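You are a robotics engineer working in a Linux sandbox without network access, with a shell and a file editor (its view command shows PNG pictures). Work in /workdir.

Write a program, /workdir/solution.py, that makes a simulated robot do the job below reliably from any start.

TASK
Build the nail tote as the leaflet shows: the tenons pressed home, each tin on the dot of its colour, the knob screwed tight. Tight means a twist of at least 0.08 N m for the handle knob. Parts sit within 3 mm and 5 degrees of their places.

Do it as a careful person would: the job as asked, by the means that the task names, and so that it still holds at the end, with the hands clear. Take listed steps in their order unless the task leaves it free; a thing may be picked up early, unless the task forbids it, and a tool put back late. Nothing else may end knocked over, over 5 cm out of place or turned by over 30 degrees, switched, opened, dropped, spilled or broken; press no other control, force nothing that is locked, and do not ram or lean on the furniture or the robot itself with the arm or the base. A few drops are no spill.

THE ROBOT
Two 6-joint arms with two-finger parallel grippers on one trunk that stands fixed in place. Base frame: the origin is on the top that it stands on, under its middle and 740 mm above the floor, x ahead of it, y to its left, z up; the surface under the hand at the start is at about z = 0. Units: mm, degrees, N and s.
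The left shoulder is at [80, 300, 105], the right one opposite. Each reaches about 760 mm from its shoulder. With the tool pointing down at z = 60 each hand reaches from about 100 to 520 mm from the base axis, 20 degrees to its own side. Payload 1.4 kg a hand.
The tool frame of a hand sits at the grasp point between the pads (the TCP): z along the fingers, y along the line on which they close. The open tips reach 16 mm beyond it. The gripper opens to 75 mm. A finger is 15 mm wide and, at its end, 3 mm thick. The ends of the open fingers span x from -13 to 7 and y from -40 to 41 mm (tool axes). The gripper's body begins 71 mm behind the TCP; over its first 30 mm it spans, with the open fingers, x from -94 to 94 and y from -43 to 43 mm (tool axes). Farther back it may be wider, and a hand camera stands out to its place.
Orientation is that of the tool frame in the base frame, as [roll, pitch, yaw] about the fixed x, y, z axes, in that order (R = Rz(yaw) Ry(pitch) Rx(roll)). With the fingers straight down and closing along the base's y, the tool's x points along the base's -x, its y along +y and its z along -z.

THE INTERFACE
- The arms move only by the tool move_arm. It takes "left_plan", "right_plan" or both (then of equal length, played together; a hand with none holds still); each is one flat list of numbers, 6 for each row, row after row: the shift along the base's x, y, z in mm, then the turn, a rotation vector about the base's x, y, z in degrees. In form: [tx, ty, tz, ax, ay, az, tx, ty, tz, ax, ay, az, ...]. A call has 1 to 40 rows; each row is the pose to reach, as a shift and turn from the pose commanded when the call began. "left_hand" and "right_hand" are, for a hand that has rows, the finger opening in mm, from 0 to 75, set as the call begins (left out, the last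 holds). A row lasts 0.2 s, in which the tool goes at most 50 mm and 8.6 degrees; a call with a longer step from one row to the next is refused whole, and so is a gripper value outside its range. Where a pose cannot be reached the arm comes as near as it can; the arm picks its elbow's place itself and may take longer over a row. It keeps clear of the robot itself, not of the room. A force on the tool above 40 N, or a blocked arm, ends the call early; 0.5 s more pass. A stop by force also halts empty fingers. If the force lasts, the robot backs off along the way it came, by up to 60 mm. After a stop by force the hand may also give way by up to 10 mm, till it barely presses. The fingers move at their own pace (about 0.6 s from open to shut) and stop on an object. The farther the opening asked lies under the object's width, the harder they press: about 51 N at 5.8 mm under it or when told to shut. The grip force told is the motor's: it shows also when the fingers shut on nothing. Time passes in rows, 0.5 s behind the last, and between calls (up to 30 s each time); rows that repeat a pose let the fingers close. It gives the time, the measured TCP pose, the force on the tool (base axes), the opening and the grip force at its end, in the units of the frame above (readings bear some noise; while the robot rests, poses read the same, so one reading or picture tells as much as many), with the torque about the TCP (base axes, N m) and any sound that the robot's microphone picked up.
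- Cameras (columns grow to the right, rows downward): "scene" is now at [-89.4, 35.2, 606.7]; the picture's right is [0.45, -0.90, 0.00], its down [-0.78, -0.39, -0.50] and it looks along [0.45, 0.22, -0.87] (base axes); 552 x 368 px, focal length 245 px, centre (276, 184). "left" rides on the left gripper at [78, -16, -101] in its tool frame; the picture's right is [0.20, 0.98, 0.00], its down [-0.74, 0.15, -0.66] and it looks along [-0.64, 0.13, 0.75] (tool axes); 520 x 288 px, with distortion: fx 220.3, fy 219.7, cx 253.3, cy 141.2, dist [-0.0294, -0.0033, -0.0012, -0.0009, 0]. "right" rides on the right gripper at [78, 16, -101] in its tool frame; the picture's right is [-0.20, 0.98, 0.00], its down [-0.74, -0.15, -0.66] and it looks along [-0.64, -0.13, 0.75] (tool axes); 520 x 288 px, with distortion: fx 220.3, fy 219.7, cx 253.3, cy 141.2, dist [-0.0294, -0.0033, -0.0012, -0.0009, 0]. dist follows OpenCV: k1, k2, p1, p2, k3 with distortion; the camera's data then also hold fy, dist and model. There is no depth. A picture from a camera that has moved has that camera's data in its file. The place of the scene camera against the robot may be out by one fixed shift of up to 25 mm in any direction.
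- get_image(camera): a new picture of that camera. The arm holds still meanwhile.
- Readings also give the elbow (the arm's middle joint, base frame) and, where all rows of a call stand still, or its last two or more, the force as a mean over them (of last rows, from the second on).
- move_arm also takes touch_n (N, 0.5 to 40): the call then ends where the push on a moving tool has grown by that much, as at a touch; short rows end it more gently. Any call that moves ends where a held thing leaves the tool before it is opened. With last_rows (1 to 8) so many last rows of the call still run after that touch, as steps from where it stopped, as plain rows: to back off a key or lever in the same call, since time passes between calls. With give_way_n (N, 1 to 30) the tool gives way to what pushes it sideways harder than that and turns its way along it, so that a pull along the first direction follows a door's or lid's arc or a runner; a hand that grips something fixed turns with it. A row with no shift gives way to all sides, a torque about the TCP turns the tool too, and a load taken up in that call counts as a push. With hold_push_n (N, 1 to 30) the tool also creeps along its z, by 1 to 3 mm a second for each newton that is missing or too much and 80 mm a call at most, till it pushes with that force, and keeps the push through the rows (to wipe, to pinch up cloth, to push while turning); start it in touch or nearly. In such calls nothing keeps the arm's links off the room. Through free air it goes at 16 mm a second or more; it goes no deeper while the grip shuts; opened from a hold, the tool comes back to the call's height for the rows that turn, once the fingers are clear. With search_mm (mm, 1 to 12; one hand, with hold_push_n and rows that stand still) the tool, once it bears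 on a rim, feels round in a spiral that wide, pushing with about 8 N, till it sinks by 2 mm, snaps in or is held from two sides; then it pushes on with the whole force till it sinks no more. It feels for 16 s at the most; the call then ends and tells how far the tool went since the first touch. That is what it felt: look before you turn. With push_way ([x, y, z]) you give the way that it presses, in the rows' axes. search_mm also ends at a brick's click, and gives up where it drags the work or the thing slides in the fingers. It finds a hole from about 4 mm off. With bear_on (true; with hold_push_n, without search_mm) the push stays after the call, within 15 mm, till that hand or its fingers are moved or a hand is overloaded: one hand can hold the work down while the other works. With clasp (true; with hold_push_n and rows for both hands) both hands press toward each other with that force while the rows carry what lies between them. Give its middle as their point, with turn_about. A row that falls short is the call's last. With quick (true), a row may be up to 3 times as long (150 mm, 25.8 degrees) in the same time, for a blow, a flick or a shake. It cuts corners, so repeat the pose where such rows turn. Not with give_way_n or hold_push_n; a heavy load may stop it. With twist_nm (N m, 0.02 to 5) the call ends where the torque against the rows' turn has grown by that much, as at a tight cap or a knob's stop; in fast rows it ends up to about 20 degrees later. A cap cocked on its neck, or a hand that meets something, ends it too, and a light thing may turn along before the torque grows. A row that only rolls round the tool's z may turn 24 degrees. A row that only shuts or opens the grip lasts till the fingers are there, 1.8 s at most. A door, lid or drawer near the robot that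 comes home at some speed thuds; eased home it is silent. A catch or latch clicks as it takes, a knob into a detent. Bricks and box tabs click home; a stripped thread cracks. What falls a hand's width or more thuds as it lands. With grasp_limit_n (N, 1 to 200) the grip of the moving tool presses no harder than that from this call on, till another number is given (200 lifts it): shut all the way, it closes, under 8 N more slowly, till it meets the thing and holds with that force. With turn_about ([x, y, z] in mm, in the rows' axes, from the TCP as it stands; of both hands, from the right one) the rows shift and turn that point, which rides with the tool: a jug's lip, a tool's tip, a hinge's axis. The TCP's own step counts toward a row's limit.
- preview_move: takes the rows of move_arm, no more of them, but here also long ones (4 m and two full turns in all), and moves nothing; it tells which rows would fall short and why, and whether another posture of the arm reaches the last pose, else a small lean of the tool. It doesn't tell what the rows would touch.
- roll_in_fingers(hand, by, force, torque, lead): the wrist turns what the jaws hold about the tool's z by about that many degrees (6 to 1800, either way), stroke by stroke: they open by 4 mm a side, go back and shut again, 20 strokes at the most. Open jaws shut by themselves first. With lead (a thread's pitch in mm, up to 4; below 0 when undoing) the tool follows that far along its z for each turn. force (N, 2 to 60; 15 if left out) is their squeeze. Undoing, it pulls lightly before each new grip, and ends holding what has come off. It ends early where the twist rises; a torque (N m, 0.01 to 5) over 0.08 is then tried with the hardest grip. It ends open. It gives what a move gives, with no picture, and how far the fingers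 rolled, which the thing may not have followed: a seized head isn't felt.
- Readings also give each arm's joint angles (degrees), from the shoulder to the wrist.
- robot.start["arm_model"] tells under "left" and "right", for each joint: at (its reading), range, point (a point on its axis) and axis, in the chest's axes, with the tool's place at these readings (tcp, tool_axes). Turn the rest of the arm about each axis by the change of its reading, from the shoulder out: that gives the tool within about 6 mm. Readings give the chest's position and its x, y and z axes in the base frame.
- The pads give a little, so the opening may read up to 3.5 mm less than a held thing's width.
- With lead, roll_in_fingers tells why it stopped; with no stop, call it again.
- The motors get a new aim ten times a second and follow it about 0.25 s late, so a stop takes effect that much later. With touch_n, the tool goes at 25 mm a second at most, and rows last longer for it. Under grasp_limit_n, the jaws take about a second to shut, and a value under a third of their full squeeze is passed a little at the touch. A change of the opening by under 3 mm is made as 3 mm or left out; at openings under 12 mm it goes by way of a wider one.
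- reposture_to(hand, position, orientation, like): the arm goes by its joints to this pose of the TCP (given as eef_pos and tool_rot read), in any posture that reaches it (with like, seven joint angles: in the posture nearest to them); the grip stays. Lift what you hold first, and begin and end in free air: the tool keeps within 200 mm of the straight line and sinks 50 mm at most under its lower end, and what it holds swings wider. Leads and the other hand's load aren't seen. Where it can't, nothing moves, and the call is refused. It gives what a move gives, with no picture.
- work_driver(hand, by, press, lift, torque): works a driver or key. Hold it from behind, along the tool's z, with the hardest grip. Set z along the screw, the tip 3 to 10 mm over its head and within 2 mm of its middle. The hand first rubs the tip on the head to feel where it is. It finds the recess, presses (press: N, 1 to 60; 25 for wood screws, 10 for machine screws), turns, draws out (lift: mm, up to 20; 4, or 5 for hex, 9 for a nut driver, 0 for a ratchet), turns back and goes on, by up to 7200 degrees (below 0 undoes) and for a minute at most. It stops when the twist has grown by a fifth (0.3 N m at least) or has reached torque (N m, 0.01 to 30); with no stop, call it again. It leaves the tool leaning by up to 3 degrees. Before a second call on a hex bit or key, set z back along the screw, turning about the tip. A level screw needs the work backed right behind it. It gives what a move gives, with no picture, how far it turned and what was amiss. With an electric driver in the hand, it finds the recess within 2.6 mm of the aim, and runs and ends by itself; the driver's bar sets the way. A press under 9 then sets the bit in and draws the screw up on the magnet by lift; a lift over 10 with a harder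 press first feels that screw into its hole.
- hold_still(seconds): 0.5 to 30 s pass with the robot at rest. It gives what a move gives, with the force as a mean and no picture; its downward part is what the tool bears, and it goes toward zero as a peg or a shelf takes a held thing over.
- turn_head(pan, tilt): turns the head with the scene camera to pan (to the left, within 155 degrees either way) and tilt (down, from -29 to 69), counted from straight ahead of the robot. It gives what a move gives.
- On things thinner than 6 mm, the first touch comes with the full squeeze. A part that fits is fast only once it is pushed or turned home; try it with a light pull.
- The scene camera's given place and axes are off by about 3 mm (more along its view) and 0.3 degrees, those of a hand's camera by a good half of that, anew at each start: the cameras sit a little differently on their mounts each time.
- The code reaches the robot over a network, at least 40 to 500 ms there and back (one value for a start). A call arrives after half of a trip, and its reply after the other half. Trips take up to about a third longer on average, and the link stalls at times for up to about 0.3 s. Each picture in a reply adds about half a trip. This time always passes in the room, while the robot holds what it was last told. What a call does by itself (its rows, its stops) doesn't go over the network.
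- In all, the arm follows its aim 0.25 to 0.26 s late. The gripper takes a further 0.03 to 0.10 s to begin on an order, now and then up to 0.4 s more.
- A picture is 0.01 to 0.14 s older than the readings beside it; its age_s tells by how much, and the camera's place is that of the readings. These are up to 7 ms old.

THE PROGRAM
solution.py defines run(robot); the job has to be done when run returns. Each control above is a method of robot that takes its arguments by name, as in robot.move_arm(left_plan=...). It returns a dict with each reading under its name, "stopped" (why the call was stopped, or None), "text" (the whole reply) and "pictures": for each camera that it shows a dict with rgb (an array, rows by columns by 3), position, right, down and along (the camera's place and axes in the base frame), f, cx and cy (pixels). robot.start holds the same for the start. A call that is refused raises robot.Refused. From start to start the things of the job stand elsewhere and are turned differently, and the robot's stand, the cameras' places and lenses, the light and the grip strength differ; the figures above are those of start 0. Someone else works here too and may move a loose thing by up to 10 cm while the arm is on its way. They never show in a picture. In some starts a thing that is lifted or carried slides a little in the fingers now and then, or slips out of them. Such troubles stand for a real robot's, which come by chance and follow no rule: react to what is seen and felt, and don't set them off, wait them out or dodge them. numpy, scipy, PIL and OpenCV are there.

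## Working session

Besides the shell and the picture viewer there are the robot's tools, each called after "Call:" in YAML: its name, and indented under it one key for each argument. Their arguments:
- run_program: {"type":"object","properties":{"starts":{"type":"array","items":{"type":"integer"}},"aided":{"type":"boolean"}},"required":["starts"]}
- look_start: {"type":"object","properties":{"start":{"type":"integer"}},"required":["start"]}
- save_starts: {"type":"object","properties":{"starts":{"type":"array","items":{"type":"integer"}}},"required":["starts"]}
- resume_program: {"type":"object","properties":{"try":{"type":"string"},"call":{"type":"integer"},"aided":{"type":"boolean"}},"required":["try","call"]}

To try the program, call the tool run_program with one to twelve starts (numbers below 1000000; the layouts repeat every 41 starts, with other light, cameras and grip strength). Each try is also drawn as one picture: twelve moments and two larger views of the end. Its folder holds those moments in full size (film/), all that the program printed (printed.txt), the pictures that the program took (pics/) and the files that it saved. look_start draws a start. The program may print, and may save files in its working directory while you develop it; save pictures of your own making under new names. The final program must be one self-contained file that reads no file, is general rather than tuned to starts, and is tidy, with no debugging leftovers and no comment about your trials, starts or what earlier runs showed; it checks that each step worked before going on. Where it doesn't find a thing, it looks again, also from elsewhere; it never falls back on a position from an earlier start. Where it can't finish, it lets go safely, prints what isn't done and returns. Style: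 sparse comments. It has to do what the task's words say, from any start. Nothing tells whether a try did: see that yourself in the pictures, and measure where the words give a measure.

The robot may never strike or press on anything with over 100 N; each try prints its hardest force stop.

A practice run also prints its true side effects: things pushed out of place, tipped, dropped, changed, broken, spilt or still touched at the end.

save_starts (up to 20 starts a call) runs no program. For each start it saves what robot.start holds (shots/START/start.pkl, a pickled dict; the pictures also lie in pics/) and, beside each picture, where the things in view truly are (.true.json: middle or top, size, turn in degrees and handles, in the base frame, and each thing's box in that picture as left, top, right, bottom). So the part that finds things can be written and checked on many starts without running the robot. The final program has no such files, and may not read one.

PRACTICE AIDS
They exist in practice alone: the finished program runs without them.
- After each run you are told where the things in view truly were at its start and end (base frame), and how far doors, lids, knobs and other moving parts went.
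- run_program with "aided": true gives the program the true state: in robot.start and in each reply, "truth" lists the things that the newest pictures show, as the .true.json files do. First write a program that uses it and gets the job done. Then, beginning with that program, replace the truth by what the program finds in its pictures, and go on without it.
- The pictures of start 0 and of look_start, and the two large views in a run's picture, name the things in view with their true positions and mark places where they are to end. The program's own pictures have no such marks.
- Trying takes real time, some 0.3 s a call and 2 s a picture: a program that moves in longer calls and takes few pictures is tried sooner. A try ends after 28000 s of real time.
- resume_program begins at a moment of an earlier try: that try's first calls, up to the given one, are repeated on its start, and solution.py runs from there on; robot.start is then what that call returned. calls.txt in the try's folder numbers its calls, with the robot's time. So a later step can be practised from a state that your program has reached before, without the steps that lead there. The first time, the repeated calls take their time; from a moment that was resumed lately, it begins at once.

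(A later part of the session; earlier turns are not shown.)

```bash
cd /workdir/dev; cat src/e_room.py src/f_rig.py
```

```text
# ---------------------------------------------------------------- keeping clear

PARKED = {side: pose(down(55 * s, 25), [170, 470 * s, 235]) for side, s in SIGN.items()}
# Balls (x, z, radius) that fill the upper arm, the forearm and the wrist, from the far joint of each.
LIMBS = ([(0, 0, 48), (0, -60, 40)],
         [(0, 0, 46), (-8, -40, 46), (-20, -85, 40), (-30, -130, 40), (-40, -175, 42), (-45, -215, 46)],
         [(-4, -45, 44), (0, -5, 34), (-40, -2, 34), (-70, -3, 36)])


def hand_balls(side, opening):
    """Balls (x, y, z, radius) that fill a hand, in its tool frame."""
    balls = []
    for z in (14.5, 9, 2, -6, -15, -26, -39, -53):
        r = np.interp(-z, [-16, 4, 16, 38, 60], [3, 6, 9, 18, 26]) / 2
        back = np.interp(-z, [-14, 20, 62], [-9, -37, -90])
        for x in np.linspace(back + r, 6.5 - r, 4):
            balls += [[x, s * (opening / 2 + r), z, r] for s in (-1, 1)]
    wide = max(43, opening / 2 + 14) - 8
    balls += [[x, y * wide, z, 8] for x in np.linspace(-86, 0, 5) for y in (-1, -0.5, 0, 0.5, 1) for z in (-71, -93)]
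    balls += [[-44, 0, z, 31] for z in (-115, -145)]
    lens = np.array([80, -16 * SIGN[side], -104])
    balls += [[*((1 - t) * np.array([-15, 0, -116]) + t * lens - [0, 0, 6 * t]), 7] for t in np.linspace(0, 0.85, 7)]
    return np.array(balls + [[*lens, 20]], float)


class Room:
    """The free space around one arm and what it holds, with everything else as it stands now.

    Things named in without are left out; the other arm, if named there, counts as parked. It also stands at
    the tool poses in later. With sight, the line from the camera to the fingertips has to stay free as well.
    """

    FAR, CRUISE, BERTH = 40.0, 72.0, 22.0

    def __init__(self, world, side, opening=None, without=(), loaded=True, later=(), sight=False, berth=BERTH):
        self.side, self.base, self.shunned = side, world.base(side), world.shunned[side]
        self.hand = hand_balls(side, world.opening[side] if opening is None else opening)
        if sight:
            lens = world.mount[side][:3, 3]
            self.hand = np.r_[self.hand, [[*(lens + t * ([0, 0, 14] - lens)), 3] for t in np.linspace(0.2, 0.8, 9)]]
        load = world.load(side)
        if load and loaded:
            bulk = SHAPES[world.kind[load]].bulk
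            self.hand = np.r_[self.hand, np.c_[apply(world.value[load], bulk), np.zeros(len(bulk))]]
        self.solids = []
        for name, solid, T in world.solids():
            if name != load and name not in without:
                corners = apply(T, solid.corners)
                self.solids.append((solid, inv(T), corners.min(0) - self.FAR, corners.max(0) + self.FAR))
        other = OTHER[side]
        stands = [PARKED[other] if other in without else world.where(other), *later]
        self.robot = np.vstack([world.body[side], *(self.arm_balls(world, other, T) + [0, 0, 0, berth] for T in stands)])
        self.own, self.zero = np.arange(len(self.robot)) < len(world.body[side]), world.value[side + " zero"]

    @classmethod
    def arm_balls(cls, world, side, T=None):
        hand = hand_balls(side, world.opening[side])
        q = ik(side, inv(world.base(side)) @ (world.where(side) if T is None else T))
        return np.column_stack(cls.balls(side, world.base(side), np.r_[hand[hand[:, 3] > 10], hand[::3]], q))

    @staticmethod
    def balls(side, base, hand, q):
        T, (shoulder, elbow, wrist, knuckle) = links(side, q)
        across = unit(np.cross(elbow - shoulder, wrist - elbow))
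        limbs = []
        for (a, b), balls in zip(((shoulder, elbow), (elbow, wrist), (wrist, knuckle)), LIMBS):
            along = unit(b - a)
            limbs += [b + x * np.cross(across, along) + z * along for x, z, _ in balls]
        points = np.concatenate([hand[:, :3] @ back_turn(T[..., :3, :3]) + T[..., None, :3, 3],
                                 np.stack(limbs, -2)], -2)
        return apply(base, points), np.r_[hand[:, 3], [r for balls in LIMBS for _, _, r in balls]]

    def gaps(self, q, fine=False):
        """For each set of true joint angles: the least gap to any thing, and to the table.

        With fine, gaps at the fingertips count for more, as these can be placed exactly.
        """
        points, radii = self.balls(self.side, self.base, self.hand, q)
        P, r = points.reshape(-1, 3), np.broadcast_to(radii, points.shape[:-1]).ravel()
        gap = np.full(len(P), self.FAR)
        x, y, z = np.ascontiguousarray(P.T)
        for solid, back, low, high in self.solids:
            i = np.flatnonzero(z - r < high[2])
            i = i[(x[i] + r[i] > low[0]) & (x[i] - r[i] < high[0])]
            i = i[(y[i] + r[i] > low[1]) & (y[i] - r[i] < high[1])]
            if len(i):
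                gap[i] = np.minimum(gap[i], solid.distance(apply(back, P[i])) - r[i])
        gain = np.ones(len(radii))
        if fine:
            gain[:len(self.hand)] = np.interp(self.hand[:, 2], [-55, -10, 10], [1, 3, 4])
        gap, height = gap.reshape(points.shape[:-1]) * gain, (points[..., 2] - radii) * gain
        return np.minimum(gap.min(-1), self.apart(q - self.zero, 0.45 if fine else 1)), height.min(-1)

    def apart(self, q, care=1):
        """The least gap to the rest of the robot at these joint readings; less care draws that to its body toward 5."""
        points, radii = self.balls(self.side, np.eye(4), self.hand, q)
        few = np.flatnonzero((np.arange(len(radii)) % 3 == 0) | (radii > 10))
        A, B = points[..., few, :], self.robot[:, :3]
        apart = np.sqrt(np.maximum((A * A).sum(-1)[..., None] + (B * B).sum(1) - 2 * A @ B.T, 0))
        apart = (apart - radii[few, None]).min(-2) - self.robot[:, 3]
        body = np.minimum(apart[..., self.own].min(-1), (mount_gaps(points) - radii).min(-1))
        return np.minimum(apart[..., ~self.own].min(-1), 5 + (body - 5) * care)

    def spare(self, P):
        """How far these points are from all things."""
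        gaps = [solid.distance(apply(back, P)) for solid, back, _, _ in self.solids] + [mount_gaps(P)]
        return np.min(gaps + [norm(P - ball[:3]) - ball[3] for ball in self.robot], 0)

    def joints(self, T):
        return ik(self.side, inv(self.base) @ T)

    def slack(self, Q):
        """Degrees left to the joint limits and to postures that the robot has refused."""
        return np.min([slack(Q)] + [abs(Q - q).max(-1) - 5 for q in self.shunned], 0)

    def ease(self, *stages):
        """How well the arm takes each run of tool poses: the least of its gaps in mm and its slack in like measure."""
        Q = self.joints(np.array(stages))
        ease = np.array(np.minimum(3 * self.slack(Q).min(0) - 3, self.FAR))
        for q in Q:
            if (ease > 0).any():
                gap, height = self.gaps(q[ease > 0], True)
                ease[ease > 0] = np.minimum(ease[ease > 0], np.minimum(gap, 2 * height))
        return ease

    def route(self, start, goal, margin=22.0):
        """A smooth path between two postures, bent away from whatever is near, and the gap it has to spare."""
        t = np.linspace(0, 1, 26)[:, None]
        t = t * t * (3 - 2 * t) * 0.4 + t * 0.6
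        bends = np.c_[3 * t * (1 - t) ** 2, 3 * t * t * (1 - t)]
        straight, (end_gaps, end_heights) = start + (goal - start) * t, self.gaps(np.array([start, goal]))
        room = min(3.0, self.slack(start), self.slack(goal))

        def judge(pulls):
            Q = straight + bends @ pulls
            tools = fk(self.side, Q)[..., :3, 3]
            away = np.stack([norm(tools - tools[:, :1]), norm(tools - tools[:, -1:])], -1)
            gap, height = self.gaps(Q)
            short = np.maximum(np.minimum((end_gaps + 0.2 * away).min(-1), margin) - gap,
                               (np.minimum((end_heights + 0.4 * away).min(-1), self.CRUISE) - height) / 2)
            short = np.maximum(short, 0) + 5 * np.maximum(room - self.slack(Q), 0)
            length = norm(np.diff(tools, axis=1)).sum(1) + 2 * norm(np.diff(Q, axis=1)).sum(1)
            return length + 12 * short.sum(1) + 60 * short.max(1), short.max(1), np.minimum(gap, height).min(1)

        random = np.random.default_rng(len(self.shunned))
        best = np.zeros((2, 6))
        cost, short, gap = (v[0] for v in judge(best[None]))
        for k in range(50):
            if short < 1 + k / 6:
                break
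            size = np.array([22, 25, 22, 28, 18, 25]) * random.choice([0.15, 0.4, 1.0], (20, 1, 1))
            pulls = best * (k > 2) + size * (random.normal(size=(20, 2, 6)) + random.normal(size=(20, 1, 6)))
            results = judge(pulls)
            i = results[0].argmin()
            if results[0][i] < cost:
                best, (cost, short, gap) = pulls[i], (v[i] for v in results)
        return straight + bends @ best, gap - min(*end_gaps, *end_heights, 10)


# ---------------------------------------------------------------- moving the arms

class Trouble(Exception):
    """A step did not work."""


class Blocked(Trouble):
    """An arm finds no free way."""


class Lost(Trouble):
    """A thing is not where it was thought to be."""

    def __init__(self, name):
        super().__init__(f"the {name} is not where it was")
        self.name = name


class Dropped(Lost):
    """A thing has left the fingers."""


class Arm:
    """One arm's readings and its command. The joints stick: each trails its command by a band that grows with load."""

    STIFFNESS = np.array([80, 80, 80, 10, 10, 10]) * 1000 * np.radians(1) ** 2

    def __init__(self, side):
        self.side, self.command, self.friction = side, None, np.ones(6)

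    def read(self, reply, weight):
        roll, pitch, yaw = reply[self.side + "_tool_rot"]
        self.pose = pose(Rz(yaw) @ Ry(pitch) @ Rx(roll), reply[self.side + "_eef_pos"])
        self.q = ik(self.side, self.pose)
        self.opening = float(reply[self.side + "_gripper_width"])
        self.force, self.torque = (np.array(reply[f"{self.side}_ft_{k}"], float) for k in ("force", "torque"))
        self.bias = weight * jacobian(self.side, self.q)[2] / self.STIFFNESS
        if self.command is None:
            self.command = self.pose

    @property
    def aim(self):
        return ik(self.side, self.command)

    @property
    def lag(self):
        return self.aim - self.q - self.bias

    def band(self, q):
        return self.friction * ([0.45, 0.32, 0.42, 0.83, 0.85, 0.95] + abs(burden(self.side, q)) * [0, 0.13, 0.13, 0.4, 0.5, 0])

    def lead(self, path):
        """Joint commands that draw the joints along this path in spite of their friction."""
        at, aim, out = self.q.copy(), self.aim, []
        for q in path:
            moves = abs(q - at) > 0.1
            aim = np.where(moves, q + self.bias + self.band(q) * np.sign(q - at), aim)
            at = np.where(moves, q, at)
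            out.append(aim)
        return out

    def learn(self, way):
        """Adapts to the lag of the joints that have just been moving the given way."""
        miss = np.clip(self.lag * way / self.band(self.q) - 1, -0.6, 0.6) * abs(way)
        self.friction = np.clip(self.friction + 0.07 * miss, 0.6, 1.6)


class Rig:
    """The robot as the job uses it: poses are true ones, as far as the filter knows them."""

    def __init__(self, robot):
        self.robot, self.world = robot, World()
        self.arms, self.yielding, self.snaps = {side: Arm(side) for side in SIGN}, False, 0
        self.take(robot.start)

    def take(self, reply):
        self.reply = self.listen(reply)
        for side, arm in self.arms.items():
            arm.read(reply, WEIGHT.get(self.world.kind.get(self.world.load(side)), 0.2))
            self.world.arm_moved(side, arm.q, arm.lag, arm.opening)
        return reply

    def listen(self, reply):
        self.snaps += "snap" in reply["text"]
        return reply

    def view(self, camera, picture=None, masked=True):
        view = View(camera, picture or self.listen(self.robot.get_image(camera=camera))["pictures"][camera])
        if camera in SIGN and camera not in self.world.mount:
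            self.world.mount[camera] = inv(self.arms[camera].pose) @ view.read
        if masked:
            back = inv(self.world.eye(view))
            for side in SIGN:
                for hull in gripper_hulls(self.arms[side].opening):
                    view.mask(apply(back @ self.world.where(side), hull))
                if side != camera:
                    for ball in Room.arm_balls(self.world, side):
                        if ball[3] > 10:
                            view.mask(apply(back, ball[:3]) + np.c_[circle(ball[3], n=10), np.zeros(10)])
        return view

    def send(self, side, aims, opening=None, **options):
        """Plays joint commands as rows, 40 to a call. Returns the last reply."""
        arm, poses = self.arms[side], []
        last = arm.command
        for q in aims:
            T = fk(side, np.clip(q, LIMITS[:, 0] + 0.7, LIMITS[:, 1] - 0.7))
            step = offset(inv(last) @ T)
            n = int(max(norm(step[:3]) / 46, norm(step[3:]) / 8)) + 1
            poses += [blend(last, T, (k + 1) / n) for k in range(n)]
            last = T
        while poses:
            n = next((k for k, T in enumerate(poses[:40]) if norm(vrot(T[:3, :3] @ arm.command[:3, :3].T)) > 150), 40)
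            chunk, poses = self.vet(side, poses[:n]), poses[n:]
            hand = {} if opening is None else {side + "_hand": float(opening)}
            reply = self.take(self.robot.move_arm(**self.rows(side, chunk), **hand, **options))
            arm.command, stop, short = chunk[-1], reply["stopped"], "out of reach" in reply["text"]
            if stop or short:
                self.anchor()
            load = self.world.load(side)
            if load and arm.opening < 2.5:
                raise Dropped(load)
            if short:
                self.world.shunned[side].append(arm.q)
                raise Blocked(f"the {side} arm fell short")
            if stop and "torque grew" not in stop:
                raise Trouble(stop)
        return reply

    def rows(self, side, poses):
        start = self.arms[side].command
        rows = [np.r_[T[:3, 3] - start[:3, 3], vrot(T[:3, :3] @ start[:3, :3].T)] for T in poses]
        return {side + "_plan": np.ravel(rows).tolist()}

    def vet(self, side, poses):
        """Checks rows that come near the robot itself. An idle other arm makes way for them."""
        gaps = Room(self.world, side).apart(ik(side, np.array(poses)))
        if gaps.min() > 25:
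            return poses
        if gaps.min() < min(gaps[0], 6 - Room.BERTH) and self.make_way(side):
            return self.vet(side, poses)
        text = self.robot.preview_move(**self.rows(side, poses))["text"]
        short = re.search(r"fall short: row ([\d, ]+)", text)
        if not short:
            return poses
        print("  !! preview", text[:200])  #D
        rows = [int(row) for row in re.findall(r"\d+", short[1])]
        if rows[-1] == len(rows) < len(poses):
            step = offset(inv(self.arms[side].command) @ poses[len(rows)])
            if norm(step[:3]) < 49 and norm(step[3:]) < 8.5:
                return poses[len(rows):]
        if "other arm" in text and self.make_way(side):
            return self.vet(side, poses)
        self.shun(side, ik(side, poses[rows[0] - 1]))
        raise Blocked(f"the {side} arm would meet the robot")

    def shun(self, side, q):
        """Keeps later plans off a refused posture, and off the place where it came nearest to the robot's body."""
        world, body = self.world, self.world.body[side]
        world.shunned[side].append(q)
        points, radii = Room.balls(side, np.eye(4), hand_balls(side, world.opening[side]), q)
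        probes = points[:, None] + np.eye(4, 3, -1)
        gaps = np.minimum((norm(probes[:, :, None] - body[:, :3]) - body[:, 3]).min(-1), mount_gaps(probes))
        i = (gaps[:, 0] - radii).argmin()
        if gaps[i, 0] - radii[i] < 18:
            world.body[side] = np.r_[body, [[*(points[i] + unit(gaps[i, 0] - gaps[i, 1:]) * (radii[i] + 12)), 16]]]

    def make_way(self, side):
        other = OTHER[side]
        if self.yielding or self.busy(other) or self.parked(other):
            return False
        print("  make way", other)  #D
        self.yielding = True
        try:
            self.go(other, PARKED[other])
        finally:
            self.yielding = False
        return True

    def busy(self, side):
        return self.reply[side + "_grip_force"] > 10 and self.arms[side].opening > 2.5

    def parked(self, side):
        return norm(self.miss(side, PARKED[side])) < 30

    def anchor(self):
        """Sets the commands of both arms afresh where they stand."""
        for side, arm in self.arms.items():
            arm.command = arm.pose
            with contextlib.suppress(self.robot.Refused):
                self.take(self.robot.reposture_to(hand=side, position=list(self.reply[side + "_eef_pos"]),
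                                                  orientation=list(self.reply[side + "_tool_rot"]),
                                                  like=list(self.reply[side + "_joint angles"])))

    def reading_for(self, side, T):
        arm, world = self.arms[side], self.world
        back = inv(world.base(side))
        q = arm.q + ik(side, back @ T) - ik(side, back @ world.where(side))
        return q - sag(side, q) + sag(side, arm.q)

    def follow(self, side, path, opening=None, **options):
        arm = self.arms[side]
        before = ([arm.q] + list(path))[max(0, len(path) - 3)]
        reply = self.send(side, arm.lead(path), opening, **options)
        arm.learn(np.sign(path[-1] - before) * (abs(path[-1] - before) > 0.5))
        return reply

    @staticmethod
    def easing(rows):
        """Shares of the way, row by row, for a move that starts and ends gently."""
        n = int(np.ceil(rows)) + (2 if rows > 1 else 0)
        speed = np.minimum(np.minimum(np.arange(n) + 1, n - np.arange(n) - 0.5) / 2.2, 1)
        return np.cumsum(speed) / speed.sum()

    def line(self, side, T, pace=25.0, opening=None, **options):
        """Takes the tool to pose T; the hand, or what it holds, goes straight."""
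        load = self.world.load(side)
        held = self.world.value[load] if load else np.eye(4)
        start = self.world.where(side)
        step = offset(inv(start) @ T)
        shares = self.easing(max(norm(step[:3]) / pace, norm(step[3:]) / (pace / 5), 0.1))
        path = [self.reading_for(side, blend(start @ held, T @ held, t) @ inv(held)) for t in shares]
        return self.follow(side, path, opening, **options)

    def go(self, side, T, opening=None, without=(), pace=36.0):
        """Takes the tool to pose T, round whatever is in the way."""
        width = max(opening or 0, self.arms[side].opening)
        room, alone = Room(self.world, side, width, without), Room(self.world, side, width, (OTHER[side], *without))
        start, goal = room.joints(self.world.where(side)), room.joints(T)
        if room.slack(goal) < 0 or room.gaps(goal[None])[0] < min(alone.gaps(goal[None])[0], 12):
            raise Blocked(f"the {side} arm cannot stand there")
        path, spare = room.route(start, goal)
        if spare < -5:
            raise Blocked(f"the {side} arm finds no way")
        tools = fk(side, path)
        steps = np.array([offset(inv(a) @ b) for a, b in zip(tools, tools[1:])])
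        rows = np.r_[0, np.cumsum(np.maximum(norm(steps[:, :3]), 5.5 * norm(steps[:, 3:])) / pace + 1e-4)]
        timed = np.array([np.interp(self.easing(rows[-1]) * rows[-1], rows, q) for q in path.T]).T
        self.follow(side, [self.reading_for(side, room.base @ fk(side, q)) for q in timed], opening)

    def lever(self, side, point):
        """The Jacobian for a point that rides with the tool."""
        arm = self.arms[side]
        J = jacobian(side, arm.q)
        J[:3] += np.radians(np.cross(J[3:].T, arm.pose[:3, :3] @ point)).T
        return J

    def press(self, side, force, point=(0, 0, 0), rows=4):
        """Builds up a force at a point of the tool, by letting each joint's command run ahead."""
        arm = self.arms[side]
        lag = self.lever(side, point)[:3].T @ force / Arm.STIFFNESS
        goal = arm.q + arm.bias + lag + arm.band(arm.q) * np.tanh(lag)
        return self.send(side, [arm.aim + (goal - arm.aim) * min(1, (k + 1) / rows) for k in range(rows + 1)])

    def guide(self, side, poses, forces, point):
        """Takes the tool through poses, row by row, while a point of it pushes with the given forces."""
        J = self.lever(side, point)[:3]
        aims = self.arms[side].lead([self.reading_for(side, T) for T in poses])
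        return self.send(side, [aim + J.T @ force / Arm.STIFFNESS for aim, force in zip(aims, forces)])

    def relax(self, side):
        arm = self.arms[side]
        self.send(side, [arm.aim + (arm.q + arm.bias - arm.aim) * t for t in (0.5, 1)])

    def miss(self, side, T, point=(0, 0, 0)):
        """How far a point of the tool, and the tool's turn, are from where they would be at pose T."""
        now = self.world.where(side)
        return np.r_[apply(T, point) - apply(now, point), vrot(T[:3, :3] @ now[:3, :3].T)]

    def settle(self, side, T, within=0.7, point=(0, 0, 0), weights=(1, 1, 0.4, 1, 1, 1), tries=5):
        """Closes the last millimetre, with as few joints as will do."""
        arm, weights = self.arms[side], np.array(weights, float)
        for _ in range(tries):
            miss = self.miss(side, T, point) * weights
            if norm(miss) < within:
                return True
            J = self.lever(side, point) * weights[:, None]
            best = (np.inf, None)
            for free in itertools.product((False, True), repeat=6):
                free = np.array(free)
                step = np.zeros(6)
                step[free] = np.linalg.lstsq(J[:, free], miss, rcond=None)[0]
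                cost = norm(J @ step - miss) ** 2 + (0.13 * norm(J.T[free])) @ (0.13 * norm(J.T[free]))
                best = min(best, (cost, step), key=lambda b: b[0])
            step, band = best[1], arm.band(arm.q)
            way = np.sign(step)
            lag = arm.lag * way
            ahead = np.where(lag > 0.3 * band, np.clip(lag, 0.7 * lag + 0.3 * band, 1.6 * band + 1.2), band)
            ahead += np.minimum(0.85 * abs(step), 3) + World.PLAY * (1 - np.tanh(3 * lag))
            self.send(side, [np.where(step == 0, arm.aim, arm.q + arm.bias + way * ahead)] * 2)
        return norm(self.miss(side, T, point) * weights) < within

    def grip(self, side, opening, **options):
        self.send(side, [self.arms[side].aim] * 4, opening, **options)
        return self.arms[side].opening
```

```bash
cd /workdir/dev; cat dbg.py ex19.py build.sh q41.py q26.py sub.py; cat dry2.py
```

```text
# ---- development helpers
import pickle, time
np.set_printoptions(precision=1,suppress=True,linewidth=200)
NPIC=[0]; NERR=[0]; SNAP=[True]; VERB=[False]
def notes(r): return [l for l in r['text'].split('\n') if l and not l.startswith(('left_','right_','chest','head','clock','left joints','right joints'))]
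def snap(w,v,names,tag=''):
    k=2; im=cv2.resize(v.rgb,None,fx=k,fy=k,interpolation=cv2.INTER_CUBIC)
    for o in w.outlines(v,names).values():
        for u in v.pixel(o.points): cv2.circle(im,(int((u[0]+.5)*k),int((u[1]+.5)*k)),0,(0,255,255),-1)
    cv2.imwrite('o%03d_%s.jpg'%(NPIC[0],v.camera[0]),(im if v.camera=='scene' else im[::-1,::-1])[...,::-1],[1,90])
_observe=World.observe
def observe(self,view,names,*a,**k):
    NPIC[0]+=1
    pickle.dump((self.__dict__,{n:v for n,v in view.__dict__.items() if n not in ('image','slopes','rgb','free')},cv2.imencode('.png',np.dstack([view.rgb,view.free]))[1],list(names),a),open('s%03d.pkl'%NPIC[0],'wb'))
    r=_observe(self,view,names,*a,**k); print('  see',NPIC[0],view.camera[0],' '.join('%s %.2f'%(n.replace(' ',''),v) for n,v in r.items()))
    if SNAP[0]: snap(self,view,names)
    return r
World.observe=observe
_take=Rig.take
def take(self,reply):
    if reply.get('stopped') or ('heard' in reply['text'] and 'heard: snap' not in reply['text']) or 'reach' in reply['text'] or 'short' in reply['text']: 
        NERR[0]+=1; print('  !! t=%.0f'%reply['clock'],reply.get('stopped') or '',[n.replace('out of reach, approached as far as the arm can','')[:160] for n in notes(reply)])
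        if NERR[0]>40: raise SystemError
    return _take(self,reply)
Rig.take=take
def from_truth(w,truth,sig=1.5):
    for t in truth:
        n=t['name']; c=np.array(t['centre']); s=[sig,sig,.1,.1,.1,sig]
        if n=='tote floor': w.put('floor',pose(Rz(t['yaw']),c+[0,0,7]),s,kind='floor')
        elif n=='long divider':
            w.put('racks',shift(c[0],c[1],0),[sig,sig,.1,.05,.05,.3])
            for m,T in RACKED.items(): w.put(m,T,[1,.7,.3,1.5,.1,.4],'racks',m.split()[0])
        elif n.endswith('tin'): w.put(n.split()[0],pose(p=c-[0,0,29]),s,kind='tin')
        elif n=='handle knob': w.put('knob',pose(p=c-[0,0,11]),s,kind='knob')
def calib(job):
    w=job.world; c=w.where('floor')[:3,3]
    for s,views in (('left',((-40,10,230),(0,30,200))),('right',((75,35,260),(45,20,220)))):
        for yaw,tilt,d in views:
            job.watch(s,[c],yaw,tilt,d); job.look(s,*w.kind)
        job.park(s)
def begin(robot):
    job=Job(robot); rig,w=job.rig,job.world; from_truth(w,robot.start['truth'])
    for s in SIGN:
        w.observe_fingers(rig.view(s,robot.start['pictures'][s],False)); rig.anchor(s)
    return job,rig,w
import sys,atexit
_out=open('log.txt','w'); _print=print
def print(*a,**k):
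    _print(*a,file=_out,flush=True,**k)
    if a and any(str(a[0]).lstrip().startswith(p) for p in ('TROUBLE','>>')): _print(' '.join(map(str,a))[:150 if '>>' in a[0] else 70])

import traceback
def guarded(f):
    def run(robot):
        try: f(robot)
        except Exception as e:
            print(traceback.format_exc()); _print('CRASH',repr(e)[:100],[ (t.name,t.lineno) for t in traceback.extract_tb(e.__traceback__)][-4:])
    return run
import glob
CALLS=[0]
class Counted:
    def __init__(s,r): s.r=r; s.start=r.start; s.Refused=r.Refused
    def __getattr__(s,k):
        f=getattr(s.r,k)
        def g(*a,**kw):
            CALLS[0]+=1; r=f(*a,**kw)
            if k=='get_image' and r.get('truth'):
                TRUTH[0]=r['truth']
                for t in r['truth']:
                    if t['name'] not in ('tote side','tote end','cross divider'): LAST[t['name']]=t
            return r
        return g
def ck(job,tag):
    print('== CK',tag,'call',CALLS[0],'pic',NPIC[0],'t',job.rig.reply['clock'])
    extra={k:v for k,v in job.__dict__.items() if k not in ('rig','world','view','plans') and not callable(v)}
    extra['plans']={s:dict(p.__dict__,grasp=p.grasp.__dict__) for s,p in job.plans.items()}
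    pickle.dump((job.world.__dict__,{s:a.__dict__ for s,a in job.rig.arms.items()},CALLS[0],extra),open('ck_%s.pkl'%tag.replace(' ',''),'wb'))
def restore(robot,run,tag):
    job=Build(Counted(robot)); d,arms,CALLS[0],extra=pickle.load(open(glob.glob('/workdir/runs/%s*/ck_%s.pkl'%(run,tag))[0],'rb'))
    job.world.__dict__.update(d); job.__dict__.update({k:v for k,v in extra.items() if k!='plans'})
    for s,p in extra.get('plans',{}).items():
        g=Grasp.__new__(Grasp); g.__dict__.update(p['grasp']); job.plans[s]=Plan(0); job.plans[s].__dict__.update(p,grasp=g)
    for s in arms: job.rig.arms[s].__dict__.update({k:v for k,v in arms[s].items() if k!='band'})
    return job,job.rig,job.world
_send=Rig.send; _fr=open('fric.pkl','wb')
def send(self,side,aims,*a,**k):
    arm=self.arms[side]; q0=arm.q.copy(); st=(arm.friction.copy(),arm.bias.copy(),arm.aim); r=_send(self,side,aims,*a,**k)
    pickle.dump((side,q0,np.array(aims),arm.aim,arm.q,st,self.world.load(side),sys._getframe(1).f_code.co_name,sys._getframe(2).f_code.co_name,arm.force),_fr); _fr.flush(); return r
Rig.send=send
_grip=Rig.grip
def grip(self,side,opening,**k):
    r=_grip(self,side,opening,**k); print('  grip',side,opening,r,self.reply[side+'_grip_force']); 
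    if VERB[0]: self.view(side)
    return r
Rig.grip=grip

TRUTH=[[]]; LAST={}
def check(job,tag):
    if 'handle knob' in LAST and 'tote end' in [t['name'] for t in TRUTH[0]]:
        w=job.world; k=np.array(LAST['handle knob']['centre']); e=min((np.array(t['centre']) for t in TRUTH[0] if t['name']=='tote end'),key=lambda c:norm(c-k))
        R=w.where('floor')[:3,:3]; est=apply(w.where('knob'),[0,0,11])-apply(w.where('end 1'),[0,0,71])
        print('  check',tag,NPIC[0],(est-(k-e))@R)
def verdict(job):
    job.rig.view('scene'); T=TRUTH[0]; F=[t for t in T if t['name']=='tote floor']
    if not F: return
    c=np.array(F[0]['centre']); R=job.world.where('floor')[:3,:3]; out=[]
    for t in T:
        p=(np.array(t['centre'])-c)@R-[0,0,7]; n=t['name']
        if n.endswith('tin'): e=p-[*DOTS[n.split()[0]],29]
        elif n=='handle rod': e=p-[0,0,130]
        elif n=='handle knob': e=p-[114,0,130]
        elif n=='long divider': e=p-[0,0,20]
        elif n=='tote side': e=abs(p)-[0,58,20]
        elif n=='tote end': e=abs(p)-[96,0,71]
        elif n=='cross divider': e=abs(p)-[31,0,14]
        else: continue
        out.append('%s %.1f'%(n.split()[0 if n[0] not in 'ht' else 1][:3],norm(e)))
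    print('>> verdict',' '.join(out))

def truth_of(job,name):
    key={'cross':'cross divider','end':'tote end','side':'tote side','long':'long divider','rod':'handle rod','knob':'handle knob','floor':'tote floor'}.get(name.split()[0],name+' nail tin')
    c=[t for t in TRUTH[0] if t['name']==key] or ([LAST[key]] if key in LAST else [])
    w=job.world; C=SHAPES[w.kind[name]].points; m=apply(w.where(name),(C.min(0)+C.max(0))/2)
    return m,(min(c,key=lambda t:norm(t['centre']-m)) if c else None)
def report(job,name):
    m,t=truth_of(job,name); T=job.world.where(name)
    print('>> found',name,m,'tilt %.0f'%np.degrees(np.arccos(np.clip(T[2,2],-1,1))),'t %.0f'%job.rig.reply['clock'],*((np.array(t['centre'])-m,t['tilt']) if t else ()))
@guarded
def run(robot):
    job=Build(Counted(robot)); w=job.world
    try:
        for tag,step in job.steps():
            ck(job,tag); job.attempt(step)
        ck(job,'done'); print('>> DONE',job.rig.reply['clock'])
    finally:
        job.withdraw(); verdict(job)
#!/bin/bash
# with an argument: development build (keeps the lines marked #D); without: the final file
cd /workdir/dev; if [ -n "$1" ]; then cat src/*.py dbg.py $1 > ../solution.py; else cat src/*.py | sed '/#D$/d' > ../solution.py; fi; python3 -m py_compile ../solution.py && rm -rf ../__pycache__
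from lib import *
import sys
# run name near pics...
def go(run,name,near,pics):
    S=None; seeds=[shift(*near)]; ims=[]
    for k in pics:
        w,v,_,_=replay(run,k); w.put(name,shift(0,0,-500),np.zeros(6))
        if S is None: S=Search(w,name)
        S.world=w; S.add(v); t0=time.time(); T,s=S.at_rest(np.array(near,float),np.array(seeds)); seeds.append(T)
        print(run,name,k,v.camera,'%.2f'%s,apply(T,S.shape.corners.mean(0)),'tilt %.0f'%np.degrees(np.arccos(T[2,2])),'%.1fs'%(time.time()-t0))
go('049_start4','white',[231,-206,54],[100])
go('049_start6','black',[324,11,94],[109,110,112,114,116])
go('049_start16','side 2',[427,-1,156],[94,95,97])
from lib import *
import sys,collections
KEY={'cross':'cross divider','end':'tote end','side':'tote side','long':'long divider','rod':'handle rod','knob':'handle knob','floor':'tote floor'}
def cases(pat='*'):
    for run in sorted(glob.glob(f'../runs/{pat}')):
        G=collections.OrderedDict()
        for f in sorted(glob.glob(run+'/d[0-9]*.pkl')):
            name,at,tr=pickle.load(open(f,'rb')); G.setdefault((name,tuple(at[:3,3])),[]).append((int(f[-7:-4]),tr,at))
        for (name,_),L in G.items(): yield os.path.basename(run),name,L
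if __name__=='__main__':
  ims=[]
  for run,name,L in cases(sys.argv[1] if len(sys.argv)>1 else '*'):
    if name=='knob' and run<'049': continue
    at=L[0][2]; S=None; seeds=[at]; out=[]
    for k,tr,_ in L[:4]:
        w,v,_,_=replay(run,k)
        if S is None: S=Search(w,name)
        S.world=w; S.add(v); t0=time.time(); T,s=S.at_rest(at[:3,3],np.array(seeds)); seeds.append(T)
        mid=apply(T@S.shape.frame,S.shape.box.mean(0)); c=[t for t in tr if t['name']==KEY.get(name.split()[0],name+' nail tin')]
        t=min(c,key=lambda t:norm(t['centre']-mid)) if c else None
        out.append('%s %.2f e%.0f t%.0f/%s %.0fs'%(v.camera[0],s,norm(t['centre']-mid) if t else -1,np.degrees(np.arccos(T[2,2])),t and t['tilt'],time.time()-t0))
    print(run,name,' | '.join(out),flush=True)
    w.value[name]=T; w.parent[name]=None; ims.append(overlay(w,v,[name],1,False))
  save(ims,3)
def sub(f,a,b):
    import glob
    p=glob.glob('/workdir/dev/src/'+f+'*')[0]; s=open(p).read(); assert s.count(a)==1,(f,a,s.count(a)); open(p,'w').write(s.replace(a,b))
def cut(f,a,b,new):
    "replace from the start of a up to (not including) b"
    import glob
    p=glob.glob('/workdir/dev/src/'+f+'*')[0]; s=open(p).read(); assert s.count(a)==1,(f,a,s.count(a)); i=s.index(a); j=s.index(b,i+len(a)) if b else len(s); open(p,'w').write(s[:i]+new+s[j:])
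from dry import *
import collections
rng=np.random.default_rng(int(sys.argv[1])); res=collections.defaultdict(list)
for trial in range(int(sys.argv[2])):
    n=rng.integers(30); j,w=dry(n); name=sys.argv[3:][trial%len(sys.argv[3:])].replace('_',' '); LOG.clear(); kind=w.kind[name]
    j.park('left'); j.park('right'); j.oriented=True
    place=j.work_place()
    for k in j.in_the_way(place): w.value[k]=next(j.free_spots(k,place,0))[0]
    w.value['floor']=place
    for k in SEATS:
        if k==name: break
        w.put(k,SEATS[k],[1]*6,'floor')
    if name in ('rod','knob'):
        for k in DOTS: w.put(k,shift(*DOTS[k],0),[1]*6,'floor')
    a=w.where(name)[:2,3]; w.put(name,shift(0,0,-500),[1]*6); room=Room(w,'left',without=(name,'right'))
    for _ in range(1000):
        rest=RESTS[kind][min(1,len(RESTS[kind])-1) if rng.random()<.85 else -1]; xy=a+(place[:2,3]-a)*rng.random()+rng.normal(size=2)*45
        T=pose(Rz(rng.uniform(0,360)),[*xy,0])@rest
        for z in (0,14,24,54)[:4 if kind in THICK else 1]:
            if room.spare(apply(raised(T,z),SHAPES[kind].points)).min()>-.6: break
        else: continue
        break
    w.put(name,raised(T,z),[1]*6); t0=time.time()
    planner={'tin':lambda:j.plan_tin(name),'knob':j.plan_knob,'rod':lambda:j.plan_rod([(-36, 180), (-25, 180)], ROD_HALFWAY, 40)}.get(kind,lambda:j.plan_panel(name))
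    try: j.attempt(lambda:j.make_handy(name,planner,{'tin':6,'knob':6,'rod':2}.get(kind,0)),3); e=planner().ease
    except Trouble as t: e=-99
    print(n,name,xy.round(),z,'yaw %.0f'%heading(T[:,0]),'ease %.1f'%e,'cpu %.0f'%(time.time()-t0),[l.split()[3 if ' ' in name else 2][0]+l.split()[4 if ' ' in name else 3] for l in LOG if 'aside' in l],*[l[:60] for l in LOG if 'TROUBLE' in l],flush=True)
    if e<0:
        like=LIKE_POSES.get(kind,HALF_TURNS); here=w.where(name); out=[]
        for g in all_grasps(kind):
            p=j.plan(name,[g],like,here,like,(65,65))
            if p.ease>-2: out.append('%s%.0f@%.0f/%.0f'%(p.side[0],p.ease,g.G[2,3],np.degrees(np.arccos(-g.G[2,2]))*np.sign(-g.G[2,0])))
        print('    tilt %.0f'%np.degrees(np.arccos(here[2,2])),'picks',*out,'| spots',[len(list(j.free_spots(name,place,r))) for r in range(min(2,len(RESTS[kind])))])
```

```bash
cd /workdir/dev; cat src/d_world.py; sed -n 1,124p src/c_vision.py
```

```text
# ---------------------------------------------------------------- what is known

class World:
    """A Kalman filter over the poses of all things and the errors of arms and cameras.

    Each node has six unknowns. A thing's pose is kept in the frame of its parent: the table (None),
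    the floor of the tote, or the hand that holds it.
    """

    PLAY = np.array([0.2, 0.05, 0.0, 0.04, 0.13, 0.15])
    WOBBLE = np.array([0.15, 0.12, 0.12, 0.15, 0.2, 0.2])

    def __init__(self):
        self.index, self.P = {}, np.zeros((0, 0))
        self.value, self.parent, self.kind = {}, {}, {}
        self.joints, self.opening, self.mount, self.tone = {}, {}, {}, {}
        self.shunned, self.body = {side: [] for side in SIGN}, dict(BODY)
        self.put("head", np.eye(4), [11, 11, 11, 0, 0, 0])
        self.put("scene", np.eye(4), [2, 2, 4, 0.35, 0.35, 0.35])
        for side in SIGN:
            self.put(side + " base", np.eye(4), [14, 8, 3, 0.9, 0.9, 0.5])
            self.put(side + " camera", np.eye(4), [1.3, 1.3, 2.3, 0.15, 0.15, 0.15])
            self.put(side + " zero", np.zeros(6), [0.8, 0.8, 1.2, 2.8, 1.8, 1.8])
            self.put(side + " wobble", np.zeros(6), self.WOBBLE)

    def put(self, name, value, sigma, parent=None, kind=None):
        if name not in self.index:
            self.index[name] = slice(len(self.P), len(self.P) + 6)
            self.P = np.pad(self.P, (0, 6))
        i = self.index[name]
        self.P[i], self.P[:, i] = 0, 0
        self.value[name], self.parent[name] = value, parent
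        self.doubt(name, sigma)
        if kind:
            self.kind[name] = kind

    def doubt(self, name, sigma):
        i = self.index[name]
        self.P[i, i] += np.diag(np.square(sigma)) + 1e-6 * np.eye(6)

    def doubt_in_hand(self, name, sigma):
        """Adds doubt along and about the axes of the tool that holds the thing."""
        i, T = self.index[name], self.value[name]
        A = np.array([offset(inv(T) @ nudge(0.01 * e) @ T) / 0.01 for e in np.eye(6)]).T * sigma
        self.P[i, i] += A @ A.T

    def solids(self):
        things = [(name, SHAPES[kind], self.where(name)) for name, kind in self.kind.items()]
        return things + [(name, solid, self.where("racks") @ T) for name, solid, T in FIXTURES if "racks" in self.index]

    def load(self, side):
        return next((name for name in self.kind if self.parent[name] == side), None)

    def arm_moved(self, side, q, lag, opening):
        """New joint readings: the part of the error that belongs to one posture fades."""
        joints = q + sag(side, q) - self.PLAY * np.tanh(3 * lag)
        if side in self.joints:
            moved = abs(joints - self.joints[side])
            keep = np.exp(-np.minimum(moved, 0.5) / 2 - moved.max() / 25)
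            i = self.index[side + " wobble"]
            self.P[i] *= keep[:, None]
            self.P[:, i] *= keep
            self.doubt(side + " wobble", self.WOBBLE * np.sqrt(1 - keep ** 2))
            self.value[side + " wobble"] = self.value[side + " wobble"] * keep
        self.joints[side], self.opening[side] = joints, opening

    def base(self, side):
        at = shift(*arm_base(side))
        return at @ self.value[side + " base"] @ inv(at)

    def where(self, name):
        if name is None:
            return np.eye(4)
        if name in SIGN:
            return self.base(name) @ fk(name, self.joints[name] + self.value[name + " zero"]
                                        + self.value[name + " wobble"])
        return self.where(self.parent[name]) @ self.value[name]

    def eye(self, view):
        if view.camera == "scene":
            return self.value["head"] @ view.read @ self.value["scene"]
        return self.where(view.camera) @ self.mount[view.camera] @ self.value[view.camera + " camera"]

    def chain(self, name):
        if name in SIGN:
            return [name + " base", name + " zero", name + " wobble"]
        return [name] + self.chain(self.parent[name]) if name else []

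    def correct(self, name, d):
        v = self.value[name]
        self.value[name] = v + d if v.ndim == 1 else v @ nudge(d)

    def slope(self, nodes, function):
        """How a pose, given by function, shifts and turns for each unknown."""
        A, back = np.zeros((6, len(self.P))), inv(function())
        for name in set(nodes):
            kept = self.value[name]
            for k in range(6):
                self.correct(name, np.eye(6)[k] * 0.01)
                A[:, self.index[name].start + k] = offset(function() @ back) / 0.01
                self.value[name] = kept
        return A

    def outlines(self, view, names):
        back = inv(self.eye(view))
        blockers = [(solid, back @ T) for _, solid, T in self.solids()]
        return {name: Outline(view, SHAPES[self.kind[name]], back @ self.where(name), blockers) for name in names}

    def observe(self, view, names, surprises=()):
        """Fits the edges of these things to the picture. Returns, for each, the share that matched.

        A surprise is a thing that may have moved more than the filter expects; it has to earn its place.
        """
        seen = {k: o for k, o in self.outlines(view, names).items() if o.weight.sum() > 6}
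        if not seen:
            return {}
        calm, fits = self.P, [EdgeFit(self, view, seen)]
        for name in surprises:
            moved = [k for k in seen if name in self.chain(k)]
            if moved:
                self.P = calm.copy()
                self.unsettle(name, 5.0)
                fits.append(EdgeFit(self, view, seen))
                fits[-1].score -= 5 + 0.04 * sum(seen[k].weight.sum() for k in moved)
        self.P = calm
        return self.accept(max(fits, key=lambda fit: fit.score), 0.3)

    def unsettle(self, name, size):
        """A held thing may slide between the pads, any other on the table."""
        if self.parent[name] in SIGN:
            self.doubt_in_hand(name, size * np.array([1, 0.03, 1, 0.08, 0.8, 0.08]))
        elif self.upright(name):
            self.doubt(name, size * np.array([1, 1, 0, 0, 0, 0.5]))
        else:
            self.doubt(name, size * np.array([1, 1, 1, 0.4, 0.4, 0.4]))

    def upright(self, name):
        return self.where(name)[2, 2] > 0.995

    def lay(self, name, T, sigma):
        """Takes a thing to rest at about this pose. A round one gets its y axis level."""
        shape, rest = SHAPES[self.kind[name]], RESTS[self.kind[name]][0]
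        if isinstance(shape, Lathe):
            axis = (T @ shape.frame)[:3, 2]
            T = pose(Rz(heading(axis)) @ Ry(heading(np.array([axis[2], norm(axis[:2])]))), T[:3, 3]) @ shape.back
        if T[2, 2] > 0.997 and abs(T[2, 3] - rest[2, 3]) < 3:
            self.put(name, pose(Rz(heading(T[:, 0])), [*T[:2, 3], 0]) @ rest, [sigma, sigma, 0.1, 0.1, 0.1, sigma / 2])
        else:
            self.put(name, T, [sigma] * 3 + [sigma / 2] * 3)

    def observe_fingers(self, view):
        """Finds how a hand's camera sits on its mount. The view must not be masked yet."""
        side = view.camera
        fingers = FingerOutline(self.opening[side], inv(self.eye(view)) @ self.where(side))
        return self.accept(EdgeFit(self, view, {side: fingers}), 0.4)

    def accept(self, fit, least):
        if fit.cover < least:
            return {}
        for name, i in self.index.items():
            self.correct(name, fit.root[i] @ fit.z)
        P = fit.P - fit.root @ (np.eye(len(fit.z)) - np.linalg.inv(fit.H)) @ fit.root.T
        self.P = (P + P.T) / 2
        return fit.shares


class EdgeFit:
    """Moves the outlines of some things onto the edges of one picture, as far as the filter allows."""

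    def __init__(self, world, view, seen):
        self.view, self.P = view, world.P
        own = ["head", "scene"] if view.camera == "scene" else world.chain(view.camera) + [view.camera + " camera"]
        A = np.vstack([world.slope(own + world.chain(k), lambda k=k: inv(world.eye(view)) @ world.where(k))
                       for k in seen])
        variance, axes = np.linalg.eigh(A @ world.P @ A.T)
        use = variance > 1e-7
        self.root = world.P @ A.T @ axes[:, use] / np.sqrt(variance[use])
        self.moves = (A @ self.root).reshape(len(seen), 6, -1)
        self.owner = np.concatenate([np.full(len(o.weight), k) for k, o in enumerate(seen.values())])
        self.points, self.ahead, self.weight = (np.concatenate([getattr(o, field) for o in seen.values()])
                                                for field in ("points", "ahead", "weight"))
        starts, reach = self.guesses()
        self.score, self.z, match, self.H = max((self.descend(z, reach) for z in starts), key=lambda r: r[0])
        self.cover = np.average(match, weights=self.weight)
        self.shares = {name: np.average(match[self.owner == k], weights=self.weight[self.owner == k])
                       for k, name in enumerate(seen)}

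    def project(self, z):
        """Pixels, edge normals and the pixels' slopes against z."""
        P, Q = self.points.copy(), self.ahead.copy()
        for k, move in enumerate(self.moves):
            i, T = self.owner == k, nudge(move @ z)
            P[i], Q[i] = apply(T, P[i]), apply(T, Q[i])
        uv = self.view.pixel(P)
        normal = unit(self.view.pixel(Q) - uv)[:, ::-1] * [-1, 1]
        D = np.stack([self.view.pixel(P + 0.1 * e) - uv for e in np.eye(3)], -1) / 0.1
        D = np.concatenate([D, np.radians(np.cross(P[:, None], D))], -1)
        return uv, normal, D @ self.moves[self.owner]

    def guesses(self):
        """Starting points: a grid along the least certain directions, best matches first."""
        uv, normal, D = self.project(np.zeros(self.root.shape[1]))
        J = (D * normal[..., None]).sum(1)
        variance, axes = np.linalg.eigh(J.T @ (J * self.weight[:, None]) / self.weight.sum())
        size = np.sqrt(np.maximum(variance[::-1], 0))
        wide = min(int((size > 1.2).sum()), 3)
        out = [np.zeros(len(size))]
        if wide:
            step = max(1.5, np.prod(6 * size[:wide] / 3500 ** (1 / wide)) ** (1 / wide))
            ticks = [np.arange(-np.ceil(3 * s / step), np.ceil(3 * s / step) + 1) * step / s for s in size[:wide]]
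            grid = np.array(list(itertools.product(*ticks)))
            grid = grid[norm(grid) < 3.8]
            Z = grid @ axes[:, ::-1][:, :wide].T
            i = np.unique(np.searchsorted(np.cumsum(self.weight), np.linspace(0, self.weight.sum() - 0.01, 300)))
            rest = norm(size[wide:])
            blur = float(np.clip(round(max(step / 1.5, rest)), 1, 4))
            score = self.view.edginess(uv[i] + np.einsum("nak,gk->gna", D[i], Z), normal[i], blur).mean(1)
            score -= 0.002 * norm(grid) ** 2
            for _ in range(4):
                k = score.argmax()
                out.append(Z[k])
                score[norm((grid - grid[k]) * size[:wide]) < 2.2 * step] = -9
            return out, float(np.clip(2 * max(step, rest) + 1, 3, 10))
        return out, float(np.clip(3 * norm(size), 2, 5))

    def descend(self, z, reach):
        for reach in [r for r in (reach, reach / 1.6, reach / 2.5) if r > 1.7] + [1.5, 1.2]:
            uv, normal, D = self.project(z)
            J = (D * normal[..., None]).sum(1)
            place, strength = self.view.edges(uv, normal, np.ceil(reach) + 1)
            strength *= self.view.sample(self.view.free, uv)[:, None]
            start, rows = z, np.arange(len(uv))
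            for _ in range(3):
                miss = place - (J @ (z - start))[:, None]
                match = strength / (1 + (miss / (0.6 * reach)) ** 2) ** 2
                k = match.argmax(1)
                w = match[rows, k] * self.weight * 2.5 / max(1.0, reach / 1.5) ** 2
                H = J.T @ (J * w[:, None]) + np.eye(len(z))
                z = z + np.linalg.solve(H, J.T @ (w * miss[rows, k]) - z)
        return match[rows, k] @ self.weight - 0.4 * z @ z, z, match[rows, k], H


# ---------------------------------------------------------------- pictures

class View:
    """One picture, with its lens and the camera's pose as it was read."""

    def __init__(self, camera, picture):
        self.camera, self.rgb = camera, np.ascontiguousarray(picture["rgb"])
        self.height, self.width = self.rgb.shape[:2]
        u, _, v = np.linalg.svd(np.array([picture[k] for k in ("right", "down", "along")], float).T)
        self.read = pose(u @ v, picture["position"])
        self.focal = np.array([picture["f"], picture.get("fy", picture["f"])], float)
        self.centre = np.array([picture["cx"], picture["cy"]]) - 0.5
        self.lens = np.array(picture.get("dist", np.zeros(5)), float)
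        self.image = self.rgb.astype(np.float32)
        self.image *= np.clip(150 / max(np.percentile(self.image.max(2), 60), 1), 0.8, 2.5)
        self.free = np.zeros((self.height, self.width), np.uint8)
        self.free[3:-3, 3:-3] = 1
        self.slopes = {}

    def pixel(self, P):
        xy = P[..., :2] / np.maximum(P[..., 2:], 1.0)
        x, y = xy[..., 0], xy[..., 1]
        k1, k2, p1, p2 = self.lens[:4]
        r = np.minimum(x * x + y * y, 2.6)
        gain = 1 + r * (k1 + r * k2)
        bent = [x * gain + 2 * p1 * x * y + p2 * (r + 2 * x * x), y * gain + 2 * p2 * x * y + p1 * (r + 2 * y * y)]
        return np.stack(bent, -1) * self.focal + self.centre

    def ray(self, uv):
        uv = np.asarray(uv, float)
        P = np.concatenate([(uv - self.centre) / self.focal, np.ones(uv.shape[:-1] + (1,))], -1)
        for _ in range(5):
            P[..., :2] += (uv - self.pixel(P)) / self.focal
        return P

    @staticmethod
    def sample(image, uv):
        n = uv.size // 2
        grid = np.resize(uv.astype(np.float32), (n // 100 + 1, 100, 2))
        out = cv2.remap(image, grid, None, cv2.INTER_LINEAR, borderMode=cv2.BORDER_CONSTANT)
        return out.reshape(-1, *image.shape[2:])[:n].reshape(uv.shape[:-1] + image.shape[2:])

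    def mask(self, P):
        """Leaves out what lies behind the hull of these points, given in the camera's axes."""
        if P[:, 2].max() > 15:
            uv = self.pixel(np.maximum(P, [-np.inf, -np.inf, 15]))
            hull = cv2.convexHull(np.round(np.clip(uv, -3000, 3000)).astype(np.int32))
            cv2.fillConvexPoly(self.free, hull, 0)
            cv2.polylines(self.free, [hull], True, 0, 7)

    def edges(self, uv, normal, reach):
        """Places and strengths of the colour steps along each normal."""
        s = np.arange(-reach - 1, reach + 1.01, 0.5)
        line = uv[:, None] + normal[:, None] * s[:, None]
        across = normal[:, None, ::-1] * [-1, 1]
        profile = sum(self.sample(self.image, line + k * across) for k in (-1, 0, 1)) / 3
        step = norm(profile[:, 2:] - profile[:, :-2])
        a, b, c = step[:, :-2], step[:, 1:-1], step[:, 2:]
        peak = (b > a) & (b >= c) & (b > 7)
        place = s[2:-2] + peak * 0.25 * (a - c) / np.minimum(a - 2 * b + c, -1e-6)
        return place, peak * np.minimum(b / 35, 1)

    def edginess(self, uv, normal, blur):
        """From 0 to 1: how plainly an edge with this normal runs near each pixel."""
        if blur not in self.slopes:
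            smooth = cv2.GaussianBlur(self.image, (0, 0), 0.7)
            gx, gy = (cv2.Sobel(smooth, cv2.CV_32F, k, 1 - k) / 8 for k in (1, 0))
            xx, xy, yy = (gx * gx).sum(2), (gx * gy).sum(2), (gy * gy).sum(2)
            field = np.dstack([xx - yy, 2 * xy]) / (xx + yy + 150)[..., None] * self.free[..., None]
            self.slopes[blur] = cv2.GaussianBlur(field, (0, 0), blur)
        f = self.sample(self.slopes[blur], uv)
        nx, ny = normal[..., 0], normal[..., 1]
        return f[..., 0] * (nx * nx - ny * ny) + f[..., 1] * 2 * nx * ny


def gripper_hulls(opening):
    """Corner points of both fingers and of the gripper's body, in the tool frame."""
    finger = np.array([[6, 0, 16], [-7, 0, 16], [6, 3, 16], [-7, 3, 16], [7, 0, -66], [7, 26, -66], [7, 21, -44],
                       [-45, 0, -30], [-60, 0, -66], [-60, 20, -66]]) + [0, opening / 2, 0]
    body = [[x, y, z] for x in (-94, 8) for y in (-50, 50) for z in (-62, -85)]
    return [finger, finger * [1, -1, 1], np.array(body, float)]


class FingerOutline:
    """The silhouette of a hand's fingers in its own camera, at the tool's pose T."""

    LINES = [([6.3, 3.1, 13], [6.2, 6.15, -4], 7), ([6.45, 9.05, -16], [6.5, 18.2, -38], 10),
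             ([-9.6, -0.25, 10], [-36.5, 1.3, -20], 14), ([5.5, 0.5, 16.1], [5.5, 2.5, 16.1], 2)]

    def __init__(self, opening, T):
        rows = []
        for (a, b, n), s in itertools.product(self.LINES, (1, -1)):
            a, b = ((np.array(p) + [0, opening / 2, 0]) * [1, s, 1] for p in (a, b))
            rows += [np.r_[a + (b - a) * t, a + (b - a) * (t + 0.01)] for t in (np.arange(n) + 1) / (n + 1)]
        rows = np.array(rows)
        self.points, self.ahead, self.weight = apply(T, rows[:, :3]), apply(T, rows[:, 3:]), np.ones(len(rows))


class Outline:
    """The edge points of a shape that a camera can see, in the camera's axes."""

    def __init__(self, view, shape, T, blockers):
        look = inv(T)[:3, 3] - shape.points
        front1, front2 = (look * shape.n1).sum(1) > 0, (look * shape.n2).sum(1) > 0
        i = np.flatnonzero((front1 != front2) | (front1 & front2 & (shape.kind > 0)))
        P = apply(T, shape.points[i])
        ahead = P + shape.way[i] @ T[:3, :3].T * 0.2
        uv = view.pixel(P)
        along = view.pixel(ahead) - uv
        normal = unit(along)[:, ::-1] * [-1, 1]
        spans = [abs(((view.pixel(P + w[i] @ T[:3, :3].T) - uv) * normal).sum(1)) for w in (shape.w1, shape.w2)]
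        crease = front1[i] & front2[i] & (shape.kind[i] == 1)
        weight = np.minimum(norm(along) * 5 * shape.step[i] / 3, 1) * np.where(crease, 0.6, 1)
        keep = (P[:, 2] > 25) & ~(crease & (np.minimum(*spans) < 2.5)) & (weight > 0.05)
        rows = np.c_[P, ahead, weight][keep & (uv > 0).all(1) & (uv < [view.width, view.height]).all(1)]
        if len(rows):
            rows = rows[view.sample(view.free, view.pixel(rows[:, :3])) > 0]
        for solid, frame in blockers:
            if len(rows):
                back = inv(frame)
                rows = rows[~solid.hides(back[:3, 3], apply(back, rows[:, :3]))]
        self.points, self.ahead, self.weight = rows[:, :3], rows[:, 3:6], rows[:, 6]
```

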